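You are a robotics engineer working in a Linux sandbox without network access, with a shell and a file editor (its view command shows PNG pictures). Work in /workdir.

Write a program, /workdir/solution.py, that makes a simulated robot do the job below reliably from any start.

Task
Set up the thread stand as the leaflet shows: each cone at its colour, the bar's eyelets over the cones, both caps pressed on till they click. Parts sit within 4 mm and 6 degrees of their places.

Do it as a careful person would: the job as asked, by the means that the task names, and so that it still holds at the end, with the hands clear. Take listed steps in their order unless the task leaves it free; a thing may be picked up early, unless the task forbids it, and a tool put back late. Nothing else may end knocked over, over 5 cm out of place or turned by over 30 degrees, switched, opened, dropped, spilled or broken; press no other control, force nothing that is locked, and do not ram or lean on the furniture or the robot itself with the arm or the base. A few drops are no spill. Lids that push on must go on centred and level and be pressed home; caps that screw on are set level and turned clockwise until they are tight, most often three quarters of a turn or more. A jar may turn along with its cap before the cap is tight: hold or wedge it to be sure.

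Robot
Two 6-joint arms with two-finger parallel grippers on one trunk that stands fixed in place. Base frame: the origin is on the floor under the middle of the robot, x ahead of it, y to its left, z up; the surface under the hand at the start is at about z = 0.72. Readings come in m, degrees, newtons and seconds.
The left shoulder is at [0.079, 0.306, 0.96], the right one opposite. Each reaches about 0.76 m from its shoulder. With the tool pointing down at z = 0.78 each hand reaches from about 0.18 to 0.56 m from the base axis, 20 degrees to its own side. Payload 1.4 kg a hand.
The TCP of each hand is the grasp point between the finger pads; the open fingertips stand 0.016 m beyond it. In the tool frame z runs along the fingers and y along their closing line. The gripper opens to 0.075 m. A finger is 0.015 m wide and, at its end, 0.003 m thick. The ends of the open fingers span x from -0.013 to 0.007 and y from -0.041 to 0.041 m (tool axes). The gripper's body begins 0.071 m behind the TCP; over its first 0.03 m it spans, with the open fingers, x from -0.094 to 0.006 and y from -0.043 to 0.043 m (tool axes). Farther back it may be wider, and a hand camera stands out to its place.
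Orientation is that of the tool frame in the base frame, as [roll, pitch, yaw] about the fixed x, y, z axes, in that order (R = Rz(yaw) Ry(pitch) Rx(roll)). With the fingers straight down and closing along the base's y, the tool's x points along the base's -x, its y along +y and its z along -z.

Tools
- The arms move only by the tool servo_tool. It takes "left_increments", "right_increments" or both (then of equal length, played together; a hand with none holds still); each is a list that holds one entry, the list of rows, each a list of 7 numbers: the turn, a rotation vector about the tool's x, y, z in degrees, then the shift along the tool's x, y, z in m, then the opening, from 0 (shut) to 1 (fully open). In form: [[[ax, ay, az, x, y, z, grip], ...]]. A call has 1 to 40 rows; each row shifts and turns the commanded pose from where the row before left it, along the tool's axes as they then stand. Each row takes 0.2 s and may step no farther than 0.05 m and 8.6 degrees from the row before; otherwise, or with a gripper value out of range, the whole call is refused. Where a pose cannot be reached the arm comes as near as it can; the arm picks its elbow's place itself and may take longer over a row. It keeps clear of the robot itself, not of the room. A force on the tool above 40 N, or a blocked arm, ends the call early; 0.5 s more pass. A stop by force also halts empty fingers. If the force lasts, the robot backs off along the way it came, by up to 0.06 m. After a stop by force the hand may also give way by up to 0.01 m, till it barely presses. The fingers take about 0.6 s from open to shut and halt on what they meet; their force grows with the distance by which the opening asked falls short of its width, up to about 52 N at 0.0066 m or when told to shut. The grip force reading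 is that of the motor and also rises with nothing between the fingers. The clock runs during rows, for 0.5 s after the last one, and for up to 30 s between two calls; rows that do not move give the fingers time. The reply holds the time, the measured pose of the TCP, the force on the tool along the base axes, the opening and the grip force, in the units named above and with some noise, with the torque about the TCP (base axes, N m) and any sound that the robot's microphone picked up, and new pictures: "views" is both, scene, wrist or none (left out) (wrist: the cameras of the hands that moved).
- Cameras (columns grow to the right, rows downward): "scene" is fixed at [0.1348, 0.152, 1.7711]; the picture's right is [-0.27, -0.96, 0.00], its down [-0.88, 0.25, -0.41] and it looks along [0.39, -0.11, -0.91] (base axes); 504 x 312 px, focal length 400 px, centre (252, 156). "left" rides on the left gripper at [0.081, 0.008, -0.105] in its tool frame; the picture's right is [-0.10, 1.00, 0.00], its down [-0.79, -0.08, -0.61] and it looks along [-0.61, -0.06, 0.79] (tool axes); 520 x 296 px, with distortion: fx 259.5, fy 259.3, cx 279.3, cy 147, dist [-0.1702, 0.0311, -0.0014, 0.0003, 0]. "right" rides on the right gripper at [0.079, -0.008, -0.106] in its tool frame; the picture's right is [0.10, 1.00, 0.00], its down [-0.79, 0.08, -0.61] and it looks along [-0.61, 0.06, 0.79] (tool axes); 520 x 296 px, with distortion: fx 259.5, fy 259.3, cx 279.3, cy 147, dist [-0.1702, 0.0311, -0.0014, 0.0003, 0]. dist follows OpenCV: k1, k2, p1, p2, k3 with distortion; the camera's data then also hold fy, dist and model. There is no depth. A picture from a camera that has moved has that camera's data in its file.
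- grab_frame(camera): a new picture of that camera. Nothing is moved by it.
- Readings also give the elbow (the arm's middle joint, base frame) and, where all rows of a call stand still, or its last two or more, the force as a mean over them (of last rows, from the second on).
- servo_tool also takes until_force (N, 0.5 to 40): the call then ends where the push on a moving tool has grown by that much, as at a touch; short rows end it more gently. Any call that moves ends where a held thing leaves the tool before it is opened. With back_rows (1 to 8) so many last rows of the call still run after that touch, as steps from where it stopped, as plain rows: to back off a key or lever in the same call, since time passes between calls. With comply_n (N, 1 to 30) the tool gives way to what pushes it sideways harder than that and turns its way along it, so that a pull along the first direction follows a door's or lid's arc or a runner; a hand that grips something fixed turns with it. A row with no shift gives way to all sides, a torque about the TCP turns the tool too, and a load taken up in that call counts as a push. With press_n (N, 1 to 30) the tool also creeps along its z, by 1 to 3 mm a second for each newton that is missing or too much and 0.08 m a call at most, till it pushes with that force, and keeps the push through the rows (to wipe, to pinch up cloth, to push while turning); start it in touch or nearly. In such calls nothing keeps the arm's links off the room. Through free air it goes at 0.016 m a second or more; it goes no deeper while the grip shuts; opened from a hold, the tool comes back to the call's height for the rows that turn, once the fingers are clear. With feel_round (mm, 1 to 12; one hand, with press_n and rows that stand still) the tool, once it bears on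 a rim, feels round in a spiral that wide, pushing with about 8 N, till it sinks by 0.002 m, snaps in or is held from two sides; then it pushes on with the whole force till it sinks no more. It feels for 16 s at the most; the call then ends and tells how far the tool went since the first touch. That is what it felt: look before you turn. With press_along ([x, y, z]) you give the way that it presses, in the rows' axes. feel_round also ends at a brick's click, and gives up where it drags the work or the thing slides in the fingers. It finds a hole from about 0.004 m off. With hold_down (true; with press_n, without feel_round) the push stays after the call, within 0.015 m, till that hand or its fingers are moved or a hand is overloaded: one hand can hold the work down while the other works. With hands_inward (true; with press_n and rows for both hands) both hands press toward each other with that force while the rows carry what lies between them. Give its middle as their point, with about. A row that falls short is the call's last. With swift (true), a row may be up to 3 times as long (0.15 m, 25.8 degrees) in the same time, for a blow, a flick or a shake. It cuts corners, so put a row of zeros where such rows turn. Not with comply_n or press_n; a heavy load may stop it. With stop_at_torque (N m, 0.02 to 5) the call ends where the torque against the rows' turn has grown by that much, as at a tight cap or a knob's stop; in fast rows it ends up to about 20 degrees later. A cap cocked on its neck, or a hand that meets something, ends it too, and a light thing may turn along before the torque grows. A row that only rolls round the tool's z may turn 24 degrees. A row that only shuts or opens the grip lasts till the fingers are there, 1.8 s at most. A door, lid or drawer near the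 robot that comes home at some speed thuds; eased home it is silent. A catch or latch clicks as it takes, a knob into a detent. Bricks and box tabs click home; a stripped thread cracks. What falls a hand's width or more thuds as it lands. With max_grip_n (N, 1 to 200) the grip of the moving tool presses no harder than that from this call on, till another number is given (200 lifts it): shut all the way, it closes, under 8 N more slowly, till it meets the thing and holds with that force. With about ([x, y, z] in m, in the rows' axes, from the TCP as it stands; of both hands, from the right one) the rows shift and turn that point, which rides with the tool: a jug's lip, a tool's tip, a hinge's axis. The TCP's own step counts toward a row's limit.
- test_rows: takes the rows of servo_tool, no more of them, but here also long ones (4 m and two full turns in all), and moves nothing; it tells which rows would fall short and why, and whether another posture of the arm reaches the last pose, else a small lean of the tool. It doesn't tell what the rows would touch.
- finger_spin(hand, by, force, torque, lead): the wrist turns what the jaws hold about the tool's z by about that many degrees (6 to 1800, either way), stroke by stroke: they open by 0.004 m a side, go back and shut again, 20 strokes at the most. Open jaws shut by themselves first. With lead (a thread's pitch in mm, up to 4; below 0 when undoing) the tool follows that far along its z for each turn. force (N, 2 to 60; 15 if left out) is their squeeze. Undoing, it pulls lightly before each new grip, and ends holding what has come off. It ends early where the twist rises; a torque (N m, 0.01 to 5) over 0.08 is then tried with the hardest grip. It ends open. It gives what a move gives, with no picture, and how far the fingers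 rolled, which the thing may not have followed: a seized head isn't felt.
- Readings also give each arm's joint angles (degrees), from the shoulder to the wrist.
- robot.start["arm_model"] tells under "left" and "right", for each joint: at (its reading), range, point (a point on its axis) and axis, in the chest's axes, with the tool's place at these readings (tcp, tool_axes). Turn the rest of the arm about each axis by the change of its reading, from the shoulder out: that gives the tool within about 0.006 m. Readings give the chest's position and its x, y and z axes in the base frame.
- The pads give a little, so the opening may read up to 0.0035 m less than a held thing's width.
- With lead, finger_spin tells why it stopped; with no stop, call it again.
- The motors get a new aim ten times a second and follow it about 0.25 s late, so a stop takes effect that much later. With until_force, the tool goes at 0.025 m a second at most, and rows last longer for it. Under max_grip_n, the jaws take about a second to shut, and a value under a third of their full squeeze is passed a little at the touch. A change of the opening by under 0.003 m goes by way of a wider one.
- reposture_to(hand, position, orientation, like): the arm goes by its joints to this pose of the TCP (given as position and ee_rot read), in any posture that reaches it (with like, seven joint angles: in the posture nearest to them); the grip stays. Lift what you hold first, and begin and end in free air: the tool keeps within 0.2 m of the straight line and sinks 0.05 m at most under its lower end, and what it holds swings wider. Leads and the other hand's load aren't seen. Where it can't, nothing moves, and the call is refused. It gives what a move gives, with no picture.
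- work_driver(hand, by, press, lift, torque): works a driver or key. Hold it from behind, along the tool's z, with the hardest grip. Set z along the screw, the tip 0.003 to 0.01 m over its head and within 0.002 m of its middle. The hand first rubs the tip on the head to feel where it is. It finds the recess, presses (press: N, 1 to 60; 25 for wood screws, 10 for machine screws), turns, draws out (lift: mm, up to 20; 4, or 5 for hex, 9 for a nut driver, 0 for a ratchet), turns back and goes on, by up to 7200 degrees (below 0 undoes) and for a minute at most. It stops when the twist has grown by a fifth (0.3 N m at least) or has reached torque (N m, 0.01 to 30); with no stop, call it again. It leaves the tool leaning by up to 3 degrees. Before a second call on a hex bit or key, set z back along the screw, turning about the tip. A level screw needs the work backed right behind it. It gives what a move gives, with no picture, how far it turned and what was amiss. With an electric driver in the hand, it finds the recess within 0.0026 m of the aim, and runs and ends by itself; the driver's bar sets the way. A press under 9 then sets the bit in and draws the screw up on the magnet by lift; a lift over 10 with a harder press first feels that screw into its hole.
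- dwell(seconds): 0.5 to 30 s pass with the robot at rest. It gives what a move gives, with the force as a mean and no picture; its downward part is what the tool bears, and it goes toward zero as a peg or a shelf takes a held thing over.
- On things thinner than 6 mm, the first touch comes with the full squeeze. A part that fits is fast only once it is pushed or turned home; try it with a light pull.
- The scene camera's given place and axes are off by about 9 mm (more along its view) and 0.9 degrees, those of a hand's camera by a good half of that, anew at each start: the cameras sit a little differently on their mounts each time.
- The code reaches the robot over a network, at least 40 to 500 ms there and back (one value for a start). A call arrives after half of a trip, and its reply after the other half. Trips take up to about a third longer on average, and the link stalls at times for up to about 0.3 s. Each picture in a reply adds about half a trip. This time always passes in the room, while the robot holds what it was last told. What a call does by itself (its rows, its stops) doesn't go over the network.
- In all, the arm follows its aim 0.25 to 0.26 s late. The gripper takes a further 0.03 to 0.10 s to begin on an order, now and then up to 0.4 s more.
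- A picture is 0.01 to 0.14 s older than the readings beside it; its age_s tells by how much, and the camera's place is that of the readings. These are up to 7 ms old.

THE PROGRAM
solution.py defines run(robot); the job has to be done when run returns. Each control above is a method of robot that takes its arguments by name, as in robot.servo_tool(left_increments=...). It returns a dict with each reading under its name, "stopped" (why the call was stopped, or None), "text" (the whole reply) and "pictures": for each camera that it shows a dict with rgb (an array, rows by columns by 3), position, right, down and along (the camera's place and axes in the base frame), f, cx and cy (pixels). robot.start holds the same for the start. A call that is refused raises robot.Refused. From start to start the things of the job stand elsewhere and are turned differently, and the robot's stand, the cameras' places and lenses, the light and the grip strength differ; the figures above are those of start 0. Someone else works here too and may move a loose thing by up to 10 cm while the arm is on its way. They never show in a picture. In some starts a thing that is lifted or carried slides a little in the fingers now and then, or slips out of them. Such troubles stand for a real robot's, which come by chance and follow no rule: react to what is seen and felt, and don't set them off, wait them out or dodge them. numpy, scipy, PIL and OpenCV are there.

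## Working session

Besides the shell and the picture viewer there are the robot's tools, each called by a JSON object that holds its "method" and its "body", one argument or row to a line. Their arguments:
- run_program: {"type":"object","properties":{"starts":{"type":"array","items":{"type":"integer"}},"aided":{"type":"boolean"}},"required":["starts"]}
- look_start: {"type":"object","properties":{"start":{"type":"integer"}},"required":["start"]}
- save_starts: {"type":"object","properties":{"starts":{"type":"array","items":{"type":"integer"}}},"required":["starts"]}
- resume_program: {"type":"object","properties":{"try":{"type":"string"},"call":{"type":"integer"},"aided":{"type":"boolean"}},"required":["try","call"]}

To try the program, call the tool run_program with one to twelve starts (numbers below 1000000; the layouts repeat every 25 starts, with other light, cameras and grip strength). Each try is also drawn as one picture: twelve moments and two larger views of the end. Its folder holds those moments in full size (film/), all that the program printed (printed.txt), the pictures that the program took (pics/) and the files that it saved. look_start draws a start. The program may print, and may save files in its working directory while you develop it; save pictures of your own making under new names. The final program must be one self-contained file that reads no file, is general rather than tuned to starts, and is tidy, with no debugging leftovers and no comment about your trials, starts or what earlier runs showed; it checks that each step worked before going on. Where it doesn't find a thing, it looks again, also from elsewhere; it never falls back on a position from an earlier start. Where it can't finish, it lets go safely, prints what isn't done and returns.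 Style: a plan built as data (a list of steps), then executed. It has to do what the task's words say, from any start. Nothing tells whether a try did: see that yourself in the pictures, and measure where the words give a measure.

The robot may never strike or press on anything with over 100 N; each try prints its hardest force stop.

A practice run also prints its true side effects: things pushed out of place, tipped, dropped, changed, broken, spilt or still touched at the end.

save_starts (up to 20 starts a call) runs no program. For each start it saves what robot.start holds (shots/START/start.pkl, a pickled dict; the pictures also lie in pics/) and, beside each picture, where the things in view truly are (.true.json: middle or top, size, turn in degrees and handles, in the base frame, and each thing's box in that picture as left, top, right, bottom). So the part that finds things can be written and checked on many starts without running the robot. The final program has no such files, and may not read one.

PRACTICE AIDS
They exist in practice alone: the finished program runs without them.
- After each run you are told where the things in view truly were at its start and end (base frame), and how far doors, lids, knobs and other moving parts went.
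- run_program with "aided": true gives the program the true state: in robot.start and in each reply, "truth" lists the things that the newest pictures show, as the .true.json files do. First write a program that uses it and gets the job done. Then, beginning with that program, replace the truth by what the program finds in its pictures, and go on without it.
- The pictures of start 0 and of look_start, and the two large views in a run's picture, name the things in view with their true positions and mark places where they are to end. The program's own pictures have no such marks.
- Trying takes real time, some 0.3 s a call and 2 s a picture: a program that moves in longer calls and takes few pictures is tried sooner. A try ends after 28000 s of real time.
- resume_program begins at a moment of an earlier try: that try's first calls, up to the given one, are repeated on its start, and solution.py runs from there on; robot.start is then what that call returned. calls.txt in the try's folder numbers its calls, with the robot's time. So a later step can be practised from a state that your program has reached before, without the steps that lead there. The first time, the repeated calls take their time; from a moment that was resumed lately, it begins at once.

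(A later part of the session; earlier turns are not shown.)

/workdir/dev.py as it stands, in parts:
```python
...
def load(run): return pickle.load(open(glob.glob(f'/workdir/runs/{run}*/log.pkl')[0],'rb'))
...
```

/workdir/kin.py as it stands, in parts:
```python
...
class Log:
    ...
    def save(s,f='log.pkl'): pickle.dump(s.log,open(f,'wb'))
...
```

```bash
cd /workdir; cat src/e_scene.py
```

```text
# ---------------------------------------------------------------- the scene, kept up by looking

WANTED = {'pad': 4, 'holder': 4, **dict.fromkeys(CONES, 1), 'rack': 1, 'mast': 2, 'bar': 1, 'cap': 2}
FIXTURES = ('leaflet', 'walls')
TRUNK_FRONT = 0.168
BATCH = 400
MODEL_DOUBT = spread(0.2, 0.08)


def on_table(shape, pose, mm, askew=0.0):
    """The doubt about a thing that rests within so many mm of a pose, and so many degrees off the level."""
    carry = adjoint(inverse(pose) @ shift(apply(pose, shape.middle)))
    return carry @ spread(np.array([mm, mm, 0.15 + askew / 2]),
                          np.array([0.1 + askew, 0.1 + askew, mm * MM / DEG / max(shape.size, 0.03)])) @ carry.T


class Scene:
    def __init__(self, start):
        self.belief = Belief()
        self.arms = [Arm(side, start, self.belief) for side in ('right', 'left')]
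        self.base = self.leaflet = None
        self.things = []
        self.threads = np.zeros((len(SPINDLES), len(THREADS)))
        self.leaflet_votes = -100 * np.abs(place_of(LEAFLET_PLACES)[:, Y])
        self.astray = set()  # kinds of which one may lie anywhere and anyhow
        self.leads = {}  # for a kind that has gone missing, where it was last
        self.nooks = {}  # for a kind, the parents and poses into which one may have dropped
        self.letdowns = []  # poses of a hand at which something went wrong
        for arm in self.arms:
            self.find_fingers(arm, Picture(start['pictures'][arm.side]))

    def add(self, kind, parent, local, doubt):
        self.things.append(self.belief.add(Thing(kind, parent, local), doubt))
        return self.things[-1]

    def remove(self, thing):
        for child in [other for other in self.things if other.parent is thing]:
            self.remove(child)
        self.things.remove(thing)
        self.belief.remove(thing)

    def lose(self, thing):
        """Takes out a thing that isn't where it was believed to be."""
        if thing in self.things:
            if thing.sightings > 1:
                self.astray.add(thing.kind)
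            self.leads[thing.kind] = thing.middle
            self.remove(thing)

    def loose(self, kind=None):
        return [thing for thing in self.things if thing.kind in ((kind,) if kind else WANTED)
                and thing.seat is None and not isinstance(thing.parent, Arm)]

    def count(self, kind):
        doubted = [thing for thing in self.loose(kind) if thing.misses]
        return sum(thing.kind == kind for thing in self.things) - len(doubted)

    def lacking(self):
        return [kind for kind, count in WANTED.items() if self.count(kind) < count]

    def other(self, arm):
        return self.arms[arm is self.arms[0]]

    # -------- known things

    def take(self, origin, member, fit, gate=25):
        """Feeds a fit to the filter unless it is too far from what is expected."""
        soften = np.linalg.inv(np.eye(6) + fit.weight @ MODEL_DOUBT)
        if self.belief.surprise(origin, member, fit.pose, soften @ fit.weight) > gate:
            return False
        self.belief.absorb(origin, member, fit.pose, soften @ fit.weight, soften @ fit.pull)
        return True

    def find_fingers(self, arm, picture):
        """The fingers' outline tells where the camera sits on the hand."""
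        doubt = self.belief.doubt_between(arm.camera, arm)
        fit = picture.search(fingers_shape(arm.opening), inverse(arm.camera.local), doubt, draws=4000, tries=6)
        arm.knows_camera = fit.score > 0.7 and self.take(arm.camera, arm, fit)

    def blockers(self, camera, shape=None, pose=None, without=None):
        """What may hide a shape at this pose in the camera's frame."""
        back, other = inverse(camera.pose), self.other(camera.parent)
        found = [(thing.shape, back @ thing.pose, 1.5 * MM) for thing in self.things if thing is not without]
        found.append((hand_shape(round(other.opening, 3)), back @ other.pose, 2 * MM))
        if shape is None:
            return found
        middle = apply(pose, shape.middle)

        def in_line(blocker, at, _):
            centre = apply(at, blocker.middle)
            share = np.clip(centre @ middle / (middle @ middle), 0, 1)
            return norm(centre - share * middle) < blocker.size + shape.size

        return [blocker for blocker in found if in_line(*blocker)]

    def in_sight(self, arm, eye, points):
        """Which of the points the arm's camera would see from there."""
        back = shift(-eye) @ arm.camera.pose
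        blockers = [(shape, back @ pose, 0) for shape, pose, _ in self.blockers(arm.camera)]
        return Picture.unblocked(points - eye, blockers)

    def track(self, picture, camera, thing, shifts):
        """Fits one known thing, which may have shifted by any of these doubts.

        True if it is there, False if it isn't, None if the picture can't tell.
        """
        shape, pose = thing.shape, inverse(camera.pose) @ thing.pose
        middle = apply(pose, shape.middle)
        if middle[2] + shape.size < 0.02 or norm(middle) > 0.62:
            return None
        blockers = self.blockers(camera, shape, pose, thing)
        points, _, normals = picture.outline(shape, pose, blockers)
        if len(points) < 14:
            return None
        slopes = picture.slopes(pose, points, normals)
        share = len(points) / len(shape.edges(place_of(inverse(pose)))[0])

        def match(doubt):
            blur = np.sqrt(((slopes @ doubt) * slopes).sum(1).mean())
            if blur < 1.6:
                return picture.fit(shape, pose, doubt, blockers, slack=2.5 * blur), blur
            draws = int(min(40000, 300 + 40 * blur ** 2))
            return picture.search(shape, pose, doubt, blockers, draws=draws, tries=3 if blur < 8 else 10), blur

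        doubt, shifted = self.belief.doubt_between(camera, thing), None
        fit, blur = match(doubt)
        if blur > 2.5 and share < 0.3:
            return None
        for more in shifts:
            if fit.score < 0.85:
                rival, rival_blur = match(doubt + more)
                self.note(thing, rival, rival_blur, -1)
                if rival.score > max(fit.score + 0.08, 0.66) and merit(rival) > merit(fit) + 2:
                    fit, blur, shifted = rival, rival_blur, more
        self.note(thing, fit, blur, share)
        if fit.score > (0.55 if blur < 2.5 else 0.62) and fit.count >= 12:
            if shifted is None and self.take(camera, thing, fit):
                return True
            if shifts:
                self.belief.loosen(thing, shifts[0] if shifted is None else shifted)
                if self.take(camera, thing, fit):
                    return True
        return False if share > 0.55 or (shifts and len(points) > 30) else None

    def note(self, *args):
        pass

    def see(self, arm, data, hunt=(), focus=None, shifts=()):
        """Takes in a picture, and looks for things that lack or are of the kinds to hunt. Gives track's verdicts."""
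        picture, camera = Picture(data), arm.camera
        if not arm.knows_camera:
            self.find_fingers(arm, picture)
        picture.mask_gripper(inverse(camera.local), arm.opening)
        if self.base is None and not self.find_base(picture, camera):
            return {}
        known = [thing for thing in self.things if thing.kind not in FIXTURES]
        known.sort(key=lambda thing: (thing is not self.base, bool(thing.misses), thing is focus, thing.parent is None))
        verdicts = {thing: self.track(picture, camera, thing, shifts if thing is focus else ()) for thing in known}
        seen = [thing for thing in known if verdicts[thing]]
        for thing, verdict in verdicts.items():
            if verdict:
                thing.sightings, thing.misses = thing.sightings + 1, 0
                self.belief.loosen(thing, spread(np.array([0.05, 0.05, 0.0]), 0) * (thing is not self.base))
            elif verdict is False and seen and thing not in [other.parent for other in seen]:
                thing.misses += 1
        for thing in self.loose():
            if thing.misses > min(1, thing.sightings - 1):
                self.lose(thing)
        camera.sightings += len(seen)
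        if camera.sightings and self.find_tint(picture, camera, self.base.pose):
            if verdicts[self.base]:
                self.read_labels(picture, camera)
                self.place_leaflet(picture, camera)
            for kind in WANTED:
                if kind in self.lacking() or (kind in hunt and kind not in (*OBLONG, 'mast')):
                    verdicts.update(dict.fromkeys(self.find(picture, camera, kind), True))
        return verdicts

    # -------- new things

    def find_tint(self, picture, camera, base):
        """The table's colour in this picture, against which other colours are told."""
        grid = np.mgrid[-0.17:0.27:0.015, -0.47:0.38:0.015, 0:1].reshape(3, -1).T
        grid = grid[(grid[:, 0] < -0.06) | (np.abs(grid[:, 1]) > 0.23)]
        rows, columns, ok = picture.cells(picture.pixels(apply(inverse(camera.pose) @ base, grid)))
        features = picture.features()[rows[ok], columns[ok]]
        features = features[features[:, 2] > np.percentile(features[:, 2], 70) - 0.12] if len(features) else features
        if len(features) >= 20:
            picture.tint = np.median(features, 0)
        return picture.tint is not None

    def find_base(self, picture, camera):
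        guess = shift((0.5, 0.02, TABLE))
        if not self.find_tint(picture, camera, guess):
            return False
        base = self.add('base', None, guess, spread(np.array([55, 55, 0.05]), np.array([0.02, 0.02, 3])))
        expected, doubt = inverse(camera.pose) @ guess, self.belief.doubt_between(camera, base)
        steps = np.random.default_rng(1).multivariate_normal(np.zeros(6), doubt, 60000, method='eigh')
        poses = expected @ from_twist(steps)
        colour, share = picture.colour_scores(base.shape, poses)
        poses = poses[np.argsort(-colour * (share > 0.4))[:1500]]
        order = np.argsort(-picture.edge_scores(base.shape, poses[0], poses, 9))
        fit = max((picture.search(base.shape, expected, doubt, start=pose, within=doubt / 80, tries=2)
                   for pose in poses[order[:8]]), key=merit)
        if fit.score < 0.66 or fit.count < 150 or not self.take(camera, base, fit):
            self.remove(base)
            return False
        self.base = base
        self.leaflet = self.add('leaflet', base, LEAFLET_PLACES[len(LEAFLET_PLACES) // 2], spread(0, 0))
        self.add('walls', base, np.eye(4), spread(0, 0))
        return True

    def read_labels(self, picture, camera):
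        """Gathers votes on which colour each spindle's label has."""
        points = apply(inverse(camera.pose) @ self.base.pose, self.base.shape.probes[1][1])
        rows, columns, ok = picture.cells(picture.pixels(points))
        ok &= picture.unblocked(points, self.blockers(camera, without=self.base))
        for i, colour in enumerate(THREADS):
            self.threads[:, i] += (picture.colour_map(colour)[rows, columns] * ok).reshape(len(SPINDLES), -1).sum(1)

    def place_leaflet(self, picture, camera):
        """Gathers votes on where the leaflet's two sides are."""
        back, blockers = inverse(camera.pose), self.blockers(camera, without=self.leaflet)
        poses = back @ self.base.pose @ LEAFLET_PLACES
        self.leaflet_votes += picture.step_scores(self.leaflet.shape, back @ self.leaflet.pose, poses, blockers)
        self.leaflet.local = LEAFLET_PLACES[self.leaflet_votes.argmax()]

    def label_cones(self):
        """The cone that belongs on each spindle."""
        order = max(itertools.permutations(range(len(THREADS))),
                    key=lambda order: self.threads[range(len(order)), order].sum())
        return [CONES[i] for i in order]

    def free_spots(self, step, rim, gap, ignore=()):
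        """Places on the table, this far inside its rim and this far from all things."""
        low, high = TABLE_TOP[0] + rim, TABLE_TOP[1] - rim
        spots = apply(self.base.pose, np.mgrid[low[0]:high[0]:step, low[1]:high[1]:step, 0:1].reshape(3, -1).T)
        return spots[self.distance(spots + 5 * MM * UP, ignore, within=2 * gap) > gap]

    def plate_spots(self, step):
        """Places on the stand's plate, and just beyond its rim, where nothing stands."""
        low, high = PLATE_AREA
        spots = apply(self.base.pose, np.mgrid[low[0]:high[0]:step, low[1]:high[1]:step, PLATE * MM:1].reshape(3, -1).T)
        return spots[self.distance(spots + 9 * MM * UP) > 6 * MM]

    def on_plate(self, thing):
        place = apply(inverse(self.base.pose), thing.middle)[:2]
        return ((PLATE_AREA[0] < place) & (place < PLATE_AREA[1])).all()

    def guesses(self, picture, camera, kind, stance, spots):
        """Poses in this stance at which the picture shows the kind's colour, their edge scores, and their groups."""
        shape, back, blockers = SHAPES[kind], inverse(camera.pose), self.blockers(camera)
        sectors = np.zeros((1, 1))
        if kind in OBLONG or 0.1 < lean(stance) < 3:
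            colour, points = shape.probes[0]
            painted = spots + apply(stance, points.mean(0))[2] * UP
            rows, columns, ok = picture.cells(picture.pixels(apply(back, painted)))
            spots = spots[picture.colour_map(colour)[rows, columns] * ok > 0.5]
            sectors = np.arange(0, 180 if kind in RACKS[::2] else 360, 4 if shape.size > 0.06 else 10) * DEG
            sectors = sectors.reshape(-1, 5 if shape.size > 0.06 else 3)
        tiles, found = spots[:, :2] // 0.08, [(np.zeros((0, 4, 4)), np.zeros(0), np.zeros(0))]
        for tile, yaws in itertools.product(np.unique(tiles, axis=0), sectors):
            here = spots[(tiles == tile).all(1)]
            facing = bearing(here[0] - place_of(camera.pose))
            poses = (shift(here)[:, None] @ turn(Z, facing + yaws) @ stance).reshape(-1, 4, 4)
            colour, share = picture.colour_scores(shape, back @ poses)
            poses = poses[(colour > 0.65) & (share > 0.5)]
            if len(poses):
                scores = picture.edge_scores(shape, back @ poses[len(poses) // 2], back @ poses, 5)
                found.append((poses[scores > 0.1], scores[scores > 0.1], np.full((scores > 0.1).sum(), yaws[0])))
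        poses, scores, groups = map(np.concatenate, zip(*found))
        best = np.argsort(-scores)[:4000]
        colour, share = picture.colour_scores(shape, back @ poses[best], blockers)
        best = best[(colour > 0.65) & (share > 0.5)]
        return poses[best], scores[best], groups[best] + 100 * lean(stance)

    def find(self, picture, camera, kind):
        """Looks for things of this kind that aren't known yet."""
        nooks = self.nooks.get(kind, []) + [(rack, shift(np.array(seat) * MM)) for rack in self.loose('rack')
                                            for seat in RACK_SEATS if kind == 'mast']
        doubt = spread(np.array([1, 1, 2]), np.array([1, 1, 0.3]))
        found = [self.confirm(picture, camera, kind, parent, [local], [doubt])
                 for parent, local in nooks if parent in self.things]
        astray = kind in self.astray and kind != 'rack'
        if astray or kind != 'mast':
            found += self.comb(picture, camera, kind, astray)
        return [thing for thing in found if thing]

    def comb(self, picture, camera, kind, astray):
        """Looks over the table; for a thing that is astray also over the plate, and in all its stances."""
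        most, single, found = WANTED[kind] + 3, kind in OBLONG, []
        if kind == 'rack':
            kind = RACKS[max(0, WANTED['mast'] - self.count('mast'))]
        shape, spots = SHAPES[kind], self.free_spots(5 * MM, 0, 6 * MM)
        spots = np.r_[spots, self.plate_spots(5 * MM)] if astray else spots
        spots = spots[norm(spots - place_of(camera.pose), axis=1) < 0.58]
        stances = STANCES[kind] + SLANTS.get(kind, []) if astray else STANCES[kind][:1]
        poses, scores, groups = map(np.concatenate, zip(*[self.guesses(picture, camera, kind, stance, spots)
                                                          for stance in stances]))
        middles = apply(poses, shape.middle)
        for _ in range(most):
            if not len(scores) or scores.max() < 0.12 or (single and found):
                break
            away = norm(middles - middles[scores.argmax()], axis=1)
            near = np.flatnonzero((away < 0.012 + 0.3 * shape.size) & (scores > 0.5 * scores.max()))
            near = near[np.argsort(-scores[near])]
            rivals = poses[near[np.sort(np.unique(groups[near], return_index=True)[1])][:12 if astray else 3]]
            for askew in (0, 8) if astray else (0,):
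                doubts = [on_table(shape, pose, 6, askew) for pose in rivals]
                thing = self.confirm(picture, camera, kind, None, rivals, doubts)
                if thing:
                    found.append(thing)
                    break
            scores[away < (0.03 if thing else 0.012)] = -1
        return found

    def has_room(self, shape, pose):
        hull = apply(pose, shape.hull)
        return min(self.distance(hull).min(), hull[:, Z].min() - TABLE) > -6 * MM

    def confirm(self, picture, camera, kind, parent, rivals, doubts):
        """Adds a thing near the best of the rival poses if its outline and its colour are both there."""
        shape, best, best_score = SHAPES[kind], None, 0.68
        view, slopes = self.belief.relative(parent, camera)
        alike = [(thing.shape, inverse(camera.pose) @ thing.pose, 0) for thing in self.things if thing.kind == kind]
        for local, doubt in zip(rivals, doubts):
            expected = inverse(view) @ local
            blockers, carried = self.blockers(camera, shape, expected), adjoint(inverse(expected)) @ slopes
            fit = picture.search(shape, expected, doubt + carried @ self.belief.doubt @ carried.T, blockers, draws=400)
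            colour = picture.colour_scores(shape, fit.pose, blockers)[0]
            share = fit.count / max(1, len(shape.edges(place_of(inverse(fit.pose)))[0]))
            probes = apply(fit.pose, shape.probes[0][1])
            apart = (self.distance(apply(camera.pose, probes), [parent]) > 0).mean()
            unexplained = picture.unblocked(3 * probes, alike).mean()
            self.note(Thing(kind, None, local), fit, -colour, share)
            plain = share > 0.55 and apart == 1 if parent is None else share > 0.3 and apart > 0.6
            score = fit.score - 0.04 * (lean(local) > 45 * DEG)
            if plain and colour > 0.65 and unexplained > 0.4 and score > best_score:
                if parent or kind not in self.astray or self.has_room(shape, camera.pose @ fit.pose):
                    best, best_score = (fit, local, doubt), score
        if best is None:
            return None
        thing = self.add(kind, parent, *best[1:])
        if not self.take(camera, thing, best[0]):
            self.remove(thing)
            return None
        thing.sightings = 1
        if kind in RACKS:
            thing.kind = 'rack'
            for seat in RACK_SEATS[:RACKS.index(kind)]:
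                self.add('mast', thing, shift(np.array(seat) * MM), spread(0.7, np.array([1, 1, 0]))).sightings = 1
        return thing

    # -------- room to move

    def distance(self, points, ignore=(), within=0.06):
        """How far each point lies from all things; no more than within is told."""
        flat = points.reshape(-1, 3)
        least = np.full(len(flat), within)
        for thing in self.things:
            if thing not in ignore and not isinstance(thing.parent, Arm):
                local = apply(inverse(thing.pose), flat)
                near = ((local > thing.shape.low - within) & (local < thing.shape.high + within)).all(1)
                if near.any():
                    least[near] = np.minimum(least[near], thing.shape.distance(local[near]))
        return least.reshape(points.shape[:-1])

    def clearance(self, arm, q, opening, ignore=(), load=None, alone=False):
        """The least gap round the arm at these joints, with the load in its hand; alone, the other arm is at rest."""
        if len(q) > BATCH:
            return np.concatenate([self.clearance(arm, q[i:i + BATCH], opening, ignore, load, alone)
                                   for i in range(0, len(q), BATCH)])
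        frames = arm.true_frames(q)
        balls, radii = arm_balls(frames, opening)
        gaps = np.minimum(self.distance(balls, ignore) - radii, over_table(balls[..., Z], radii))
        own, other = arm_balls(frames)[0], arm_balls(self.other(arm).rest if alone else self.other(arm).frames)
        apart = norm(own[:, :, None] - other[0], axis=3) - other[1][:, None] - other[1]
        as_read = apply(arm.root @ forward(q)[:, 6], COARSE_HAND[:, :3])
        trunk = np.maximum(as_read[..., X] - TRUNK_FRONT, as_read[..., Z] - 0.9) - COARSE_HAND[:, 3]
        least = np.min([gaps.min(1), apart.min((1, 2)) - 0.035, trunk.min(1)], 0)
        if load is not None:
            points = apply(frames[:, 6], load)
            least = np.minimum(least, np.minimum(self.distance(points, ignore), points[..., 2] - TABLE).min(1))
        return least


def over_table(heights, radii):
    """The gaps to the table of balls at these heights; the fingers, whose balls are points, may graze it."""
    height = heights - radii - TABLE
    return np.where(radii > 0, height + 2 * MM, np.where(height > 0, height + 12 * MM, 12 * MM + 12 * height))


def arm_balls(frames, opening=None):
    """Middles and radii of balls that fill the hand and the forearm; a few coarse ones if no opening is told."""
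    hand = COARSE_HAND if opening is None else hand_balls(round(opening, 3))
    elbow, wrist = frames[..., 2:3, :3, 3], frames[..., 3:4, :3, 3]
    forearm = wrist + (elbow - wrist) * np.linspace(0, 1, 5)[:, None]
    return np.concatenate([apply(frames[..., 6, :, :], hand[:, :3]), forearm], -2), np.r_[hand[:, 3], [0.04] * 5]
```

```bash
cd /workdir; ls runs/029_start84 runs/029_start84/film; ls runs/029_start84/pics | tr '\n' ' '; cat runs/029_start84/printed.txt; head -5 runs/029_start84/calls.txt; wc -l runs/029_start84/calls.txt
```

```text
runs/029_start84:
calls.txt
film
film.png
pics
printed.txt
solution.py

runs/029_start84/film:
00_0s.png
01_65s.png
02_107s.png
03_174s.png
04_250s.png
05_412s.png
06_575s.png
07_839s.png
08_988s.png
09_1236s.png
10_1455s.png
11_1752s.png
000_left.json 000_left.png 000_right.json 000_right.png 000_scene.json 000_scene.png 007_right.json 007_right.png 008_right.json 008_right.png 010_right.json 010_right.png 012_right.json 012_right.png 013_right.json 013_right.png 015_left.json 015_left.png 016_left.json 016_left.png 018_left.json 018_left.png 019_left.json 019_left.png 021_left.json 021_left.png 022_left.json 022_left.png 024_left.json 024_left.png 028_left.json 028_left.png 031_left.json 031_left.png 033_left.json 033_left.png 037_left.json 037_left.png 040_right.json 040_right.png 041_right.json 041_right.png 043_right.json 043_right.png 047_right.json 047_right.png 050_right.json 050_right.png 051_right.json 051_right.png 057_right.json 057_right.png 058_right.json 058_right.png 060_right.json 060_right.png 064_right.json 064_right.png 067_right.json 067_right.png 071_right.json 071_right.png 072_right.json 072_right.png 074_right.json 074_right.png 078_right.json 078_right.png 082_right.json 082_right.png 083_right.json 083_right.png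 087_right.json 087_right.png 089_left.json 089_left.png 091_left.json 091_left.png 094_left.json 094_left.png 098_left.json 098_left.png 102_left.json 102_left.png 104_right.json 104_right.png 105_right.json 105_right.png 109_right.json 109_right.png 114_right.json 114_right.png 115_right.json 115_right.png 118_right.json 118_right.png 120_right.json 120_right.png 121_right.json 121_right.png 125_right.json 125_right.png 127_right.json 127_right.png 130_right.json 130_right.png 132_right.json 132_right.png 134_right.json 134_right.png 135_right.json 135_right.png 138_right.json 138_right.png 140_right.json 140_right.png 145_right.json 145_right.png 148_right.json 148_right.png 149_right.json 149_right.png 151_right.json 151_right.png 154_right.json 154_right.png 156_right.json 156_right.png 160_right.json 160_right.png 162_left.json 162_left.png 163_left.json 163_left.png 166_left.json 166_left.png 169_left.json 169_left.png 172_left.json 172_left.png 175_left.json 175_left.png 177_left.json 177_left.png 178_left.json 178_left.png 181_left.json 181_left.png 183_left.json 183_left.png 187_left.json 187_left.png 188_left.json 188_left.png 189_left.json 189_left.png 192_left.json 192_left.png 194_left.json 194_left.png 198_left.json 198_left.png 199_left.json 199_left.png 200_left.json 200_left.png 203_left.json 203_left.png 206_left.json 206_left.png 209_left.json 209_left.png 210_left.json 210_left.png 211_left.json 211_left.png 214_left.json 214_left.png 221_left.json 221_left.png 225_left.json 225_left.png 226_left.json 226_left.png 227_left.json 227_left.png 231_left.json 231_left.png 237_left.json 237_left.png 240_left.json 240_left.png 243_left.json 243_left.png 244_left.json 244_left.png 247_left.json 247_left.png 254_left.json 254_left.png 255_left.json 255_left.png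 258_left.json 258_left.png 259_left.json 259_left.png 260_left.json 260_left.png 261_right.json 261_right.png 263_right.json 263_right.png 265_right.json 265_right.png 266_left.json 266_left.png 270_left.json 270_left.png 272_left.json 272_left.png 273_left.json 273_left.png 276_left.json 276_left.png 278_left.json 278_left.png 281_left.json 281_left.png 282_left.json 282_left.png 284_left.json 284_left.png 285_left.json 285_left.png 287_left.json 287_left.png 288_left.json 288_left.png 290_right.json 290_right.png 292_right.json 292_right.png 293_right.json 293_right.png 294_right.json 294_right.png 295_right.json 295_right.png 296_right.json 296_right.png 297_right.json 297_right.png 299_left.json 299_left.png 302_left.json 302_left.png 303_left.json 303_left.png 304_left.json 304_left.png 305_left.json 305_left.png 308_left.json 308_left.png 311_left.json 311_left.png 312_left.json 312_left.png 313_left.json 313_left.png 318_left.json 318_left.png 319_left.json 319_left.png 320_left.json 320_left.png 323_left.json 323_left.png 326_left.json 326_left.png 329_left.json 329_left.png 332_right.json 332_right.png 333_right.json 333_right.png 334_right.json 334_right.png 337_right.json 337_right.png 340_right.json 340_right.png 345_right.json 345_right.png 346_right.json 346_right.png 348_right.json 348_right.png 349_right.json 349_right.png 350_right.json 350_right.png 353_right.json 353_right.png 356_right.json 356_right.png 358_left.json 358_left.png 359_left.json 359_left.png 362_left.json 362_left.png 364_left.json 364_left.png 373_left.json 373_left.png 375_left.json 375_left.png 385_left.json 385_left.png 388_left.json 388_left.png 397_left.json 397_left.png 401_left.json 401_left.png 402_left.json 402_left.png 403_left.json 403_left.png 406_left.json 406_left.png 408_left.json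 408_left.png 417_left.json 417_left.png 419_left.json 419_left.png 430_left.json 430_left.png 433_left.json 433_left.png 442_left.json 442_left.png 445_left.json 445_left.png 446_left.json 446_left.png 447_left.json 447_left.png 450_left.json 450_left.png 453_left.json 453_left.png 462_left.json 462_left.png 465_left.json 465_left.png 466_left.json 466_left.png 467_left.json 467_left.png 468_left.json 468_left.png 470_right.json 470_right.png 471_right.json 471_right.png 473_left.json 473_left.png 475_right.json 475_right.png 476_right.json 476_right.png 477_right.json 477_right.png 479_right.json 479_right.png 480_right.json 480_right.png 481_right.json 481_right.png 482_right.json 482_right.png 484_left.json 484_left.png 485_left.json 485_left.png 487_left.json 487_left.png 488_left.json 488_left.png 489_left.json 489_left.png 490_left.json 490_left.png 492_right.json 492_right.png 493_right.json 493_right.png 494_right.json 494_right.png 495_right.json 495_right.png 496_right.json 496_right.png 497_right.json 497_right.png 498_right.json 498_right.png 499_right.json 499_right.png 500_right.json 500_right.png 502_left.json 502_left.png 504_right.json 504_right.png 505_right.json 505_right.png 507_left.json 507_left.png 509_right.json 509_right.png 510_right.json 510_right.png 512_left.json 512_left.png 513_left.json 513_left.png Trying again (bar): stopped in row 14 (left hand): the held thing left the tool; the commanded pose is now the measured one.
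Trying again (bar): the bar is not where it was.
Trying again (bar): the bar is not where it was.
Trying again (bar): the bar is not where it was.
Trying again (bar): the bar has slipped.
Trying again (cap): the cap does not go home.
Trying again (cap): stopped in row 6 (left hand): the arm was blocked; the commanded pose is now the measured one.
Trying again (cap): the cap does not go home.
Trying again (cap): the cap does not go home.
Trying again (cap): stopped in row 6 (left hand): the arm was blocked; the commanded pose is now the measured one.
Trying again (cap): the cap does not go home.
Trying again (cap): stopped in row 6 (left hand): the arm was blocked; the commanded pose is now the measured one.
Trying again (cap): a place is out of reach.
Trying again (cap): a place is out of reach.
Trying again (cap): the way to the cap is not free.
Stopped, as no cap is in sight and in reach. Not done: cap 1.
1 1.1 s servo_tool
2 1.9 s reposture_to
3 5.5 s servo_tool
4 6.4 s servo_tool
5 7.2 s reposture_to
453 runs/029_start84/calls.txt
```

```bash
cd /workdir; cat runs/029_start84/pics/240_left.json | head -30; python - <<'E'
import glob,json,os
for f in sorted(glob.glob('runs/029_start84/pics/*.json')):
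    d=json.load(open(f))
    print(os.path.basename(f), {k:d[k] for k in d if k in('time','position')})
    break
E
awk 'NR%10==0' runs/029_start84/calls.txt | tr '\n' ';'
cat > sheet.py <<'E'
import sys,glob,os
from PIL import Image,ImageDraw
run,scale,cols,a,b=sys.argv[1],float(sys.argv[2]),int(sys.argv[3]),int(sys.argv[4]),int(sys.argv[5])
fs=[f for f in sorted(glob.glob(f'runs/{run}/pics/*.png')) if os.path.basename(f)[:3].isdigit() and a<=int(os.path.basename(f).split('_')[0])<=b]
w,h=int(520*scale),int(296*scale)
S=Image.new('RGB',(w*cols,h*((len(fs)+cols-1)//cols)))
for i,f in enumerate(fs):
    im=Image.open(f).convert('RGB').resize((w,h),Image.LANCZOS); ImageDraw.Draw(im).text((3,3),os.path.basename(f)[:-4],fill=(255,255,0))
    S.paste(im,(w*(i%cols),h*(i//cols)))
S.save('v/a.png'); print(len(fs))
E
python sheet.py 029_start84 0.75 4 199 260
```

```text
{"position": [0.5103, 0.2515, 0.9252], "right": [0.7256, 0.6859, 0.0548], "down": [0.0284, -0.1094, 0.9936], "along": [0.6875, -0.7194, -0.0988], "f": 259.5, "cx": 279.3, "cy": 147.0, "fy": 259.3, "dist": [-0.1702, 0.0311, -0.0014, 0.0003, 0], "model": "radial", "age_s": 0.103}000_left.json {'position': [0.1891, 0.063, 1.1154]}
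10 28.5 s servo_tool;20 73.9 s servo_tool;30 104.3 s servo_tool;40 132.2 s servo_tool;50 166.6 s servo_tool;60 206.5 s servo_tool;70 241.7 s servo_tool;80 275.8 s servo_tool;90 311.3 s servo_tool;100 372.4 s servo_tool;110 424.5 s servo_tool;120 458.9 s servo_tool;130 495.1 s servo_tool;140 530.1 s servo_tool;150 562.4 s servo_tool;160 599.0 s servo_tool;170 637.2 s servo_tool;180 664.5 s servo_tool;190 698.1 s servo_tool;200 736.2 s servo_tool;210 770.1 s servo_tool;220 798.3 s servo_tool;230 827.8 s servo_tool;240 881.9 s servo_tool;250 935.7 s servo_tool;260 978.1 s servo_tool;270 1008.4 s servo_tool;280 1053.2 s servo_tool;290 1081.3 s servo_tool;300 1130.5 s servo_tool;310 1161.6 s servo_tool;320 1182.8 s servo_tool;330 1205.1 s servo_tool;340 1225.2 s servo_tool;350 1259.2 s servo_tool;360 1282.0 s servo_tool;370 1305.5 s servo_tool;380 1324.1 s servo_tool;390 1356.3 s servo_tool;400 1379.5 s servo_tool;410 1406.7 s servo_tool;420 1462.9 s servo_tool;430 1583.8 s servo_tool;440 1643.4 s servo_tool;450 1707.8 s servo_tool;23
```

View /workdir/v/a.png

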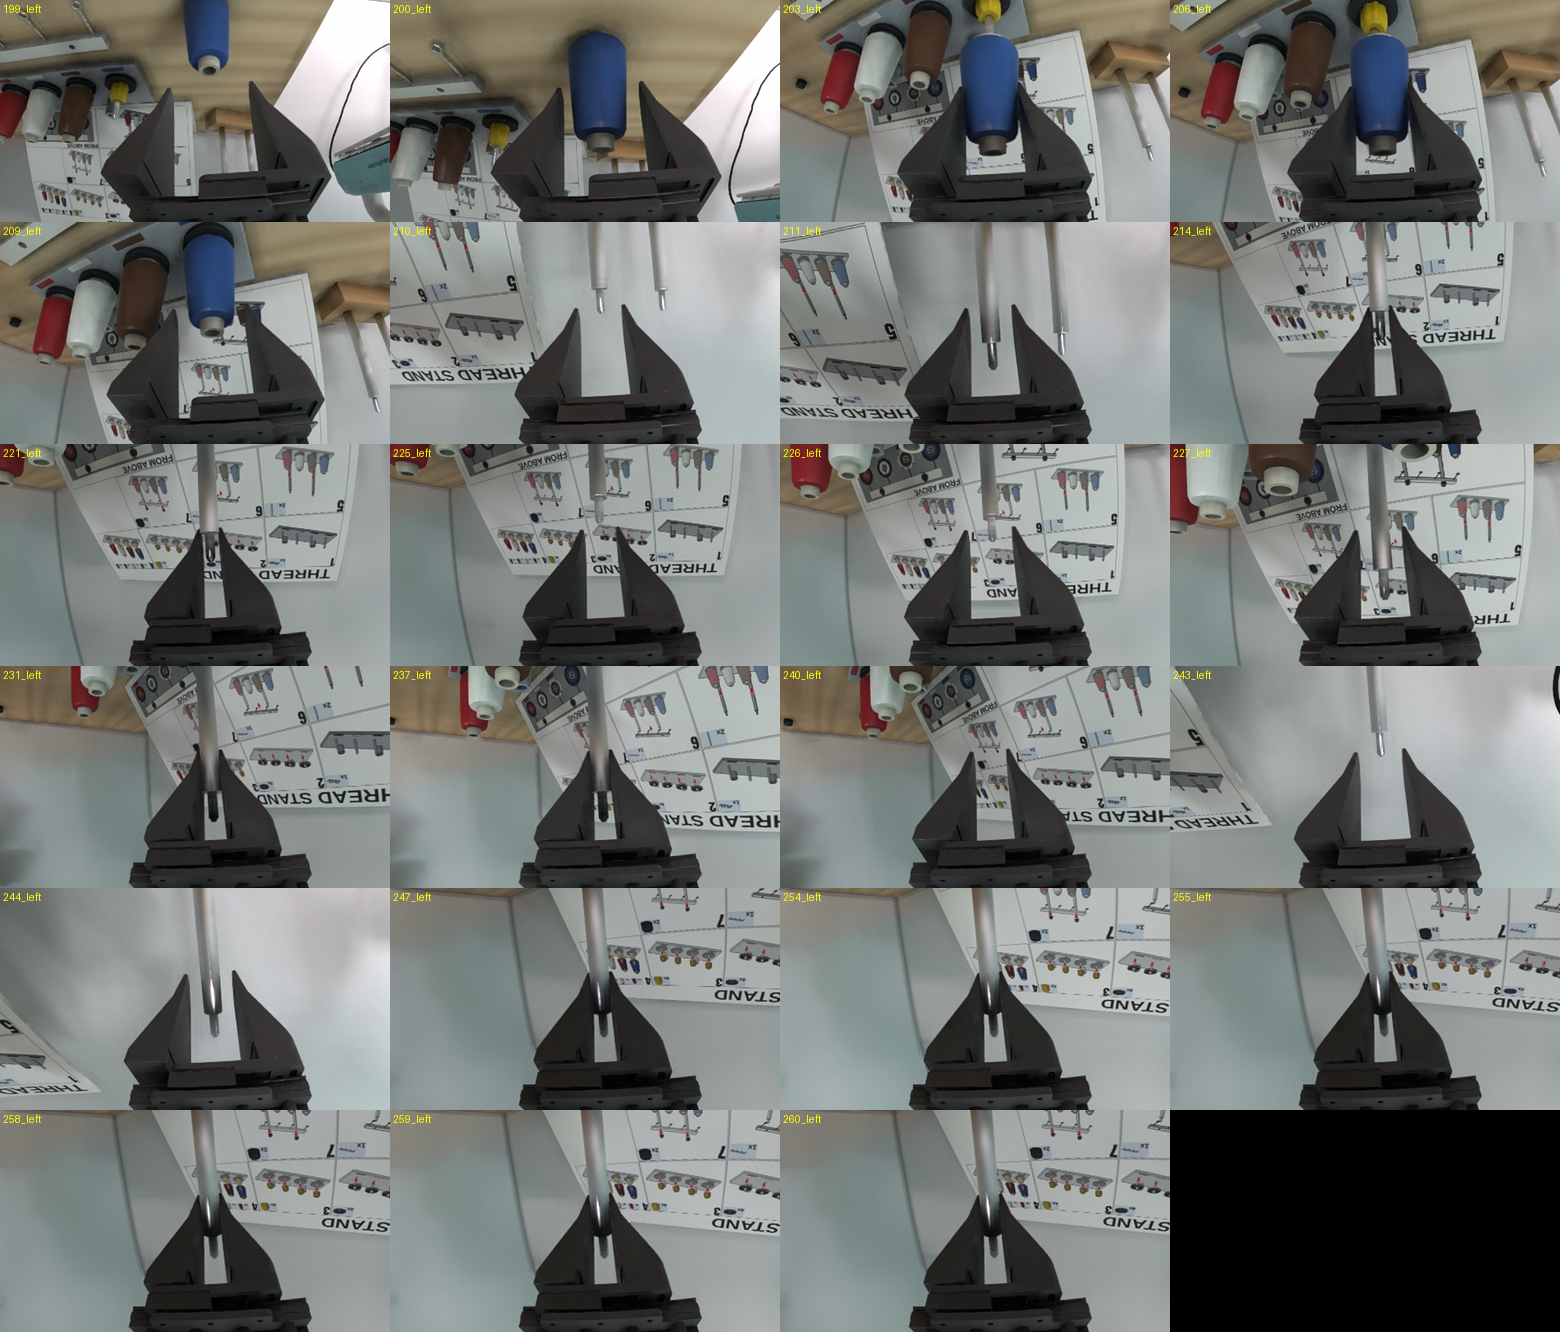

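```bash
cd /workdir; python - <<'E'
from PIL import Image
fs=['06_575s','07_839s','08_988s','09_1236s']
ims=[Image.open(f'runs/029_start84/film/{f}.png').convert('RGB') for f in fs]
print(ims[0].size)
w,h=ims[0].size
S=Image.new('RGB',(2*w,2*h))
for i,im in enumerate(ims): S.paste(im,(w*(i%2),h*(i//2)))
S.save('v/b.png')
E
python sheet.py 029_start84 0.75 4 260 305
```

```text
(640, 400)
28
```

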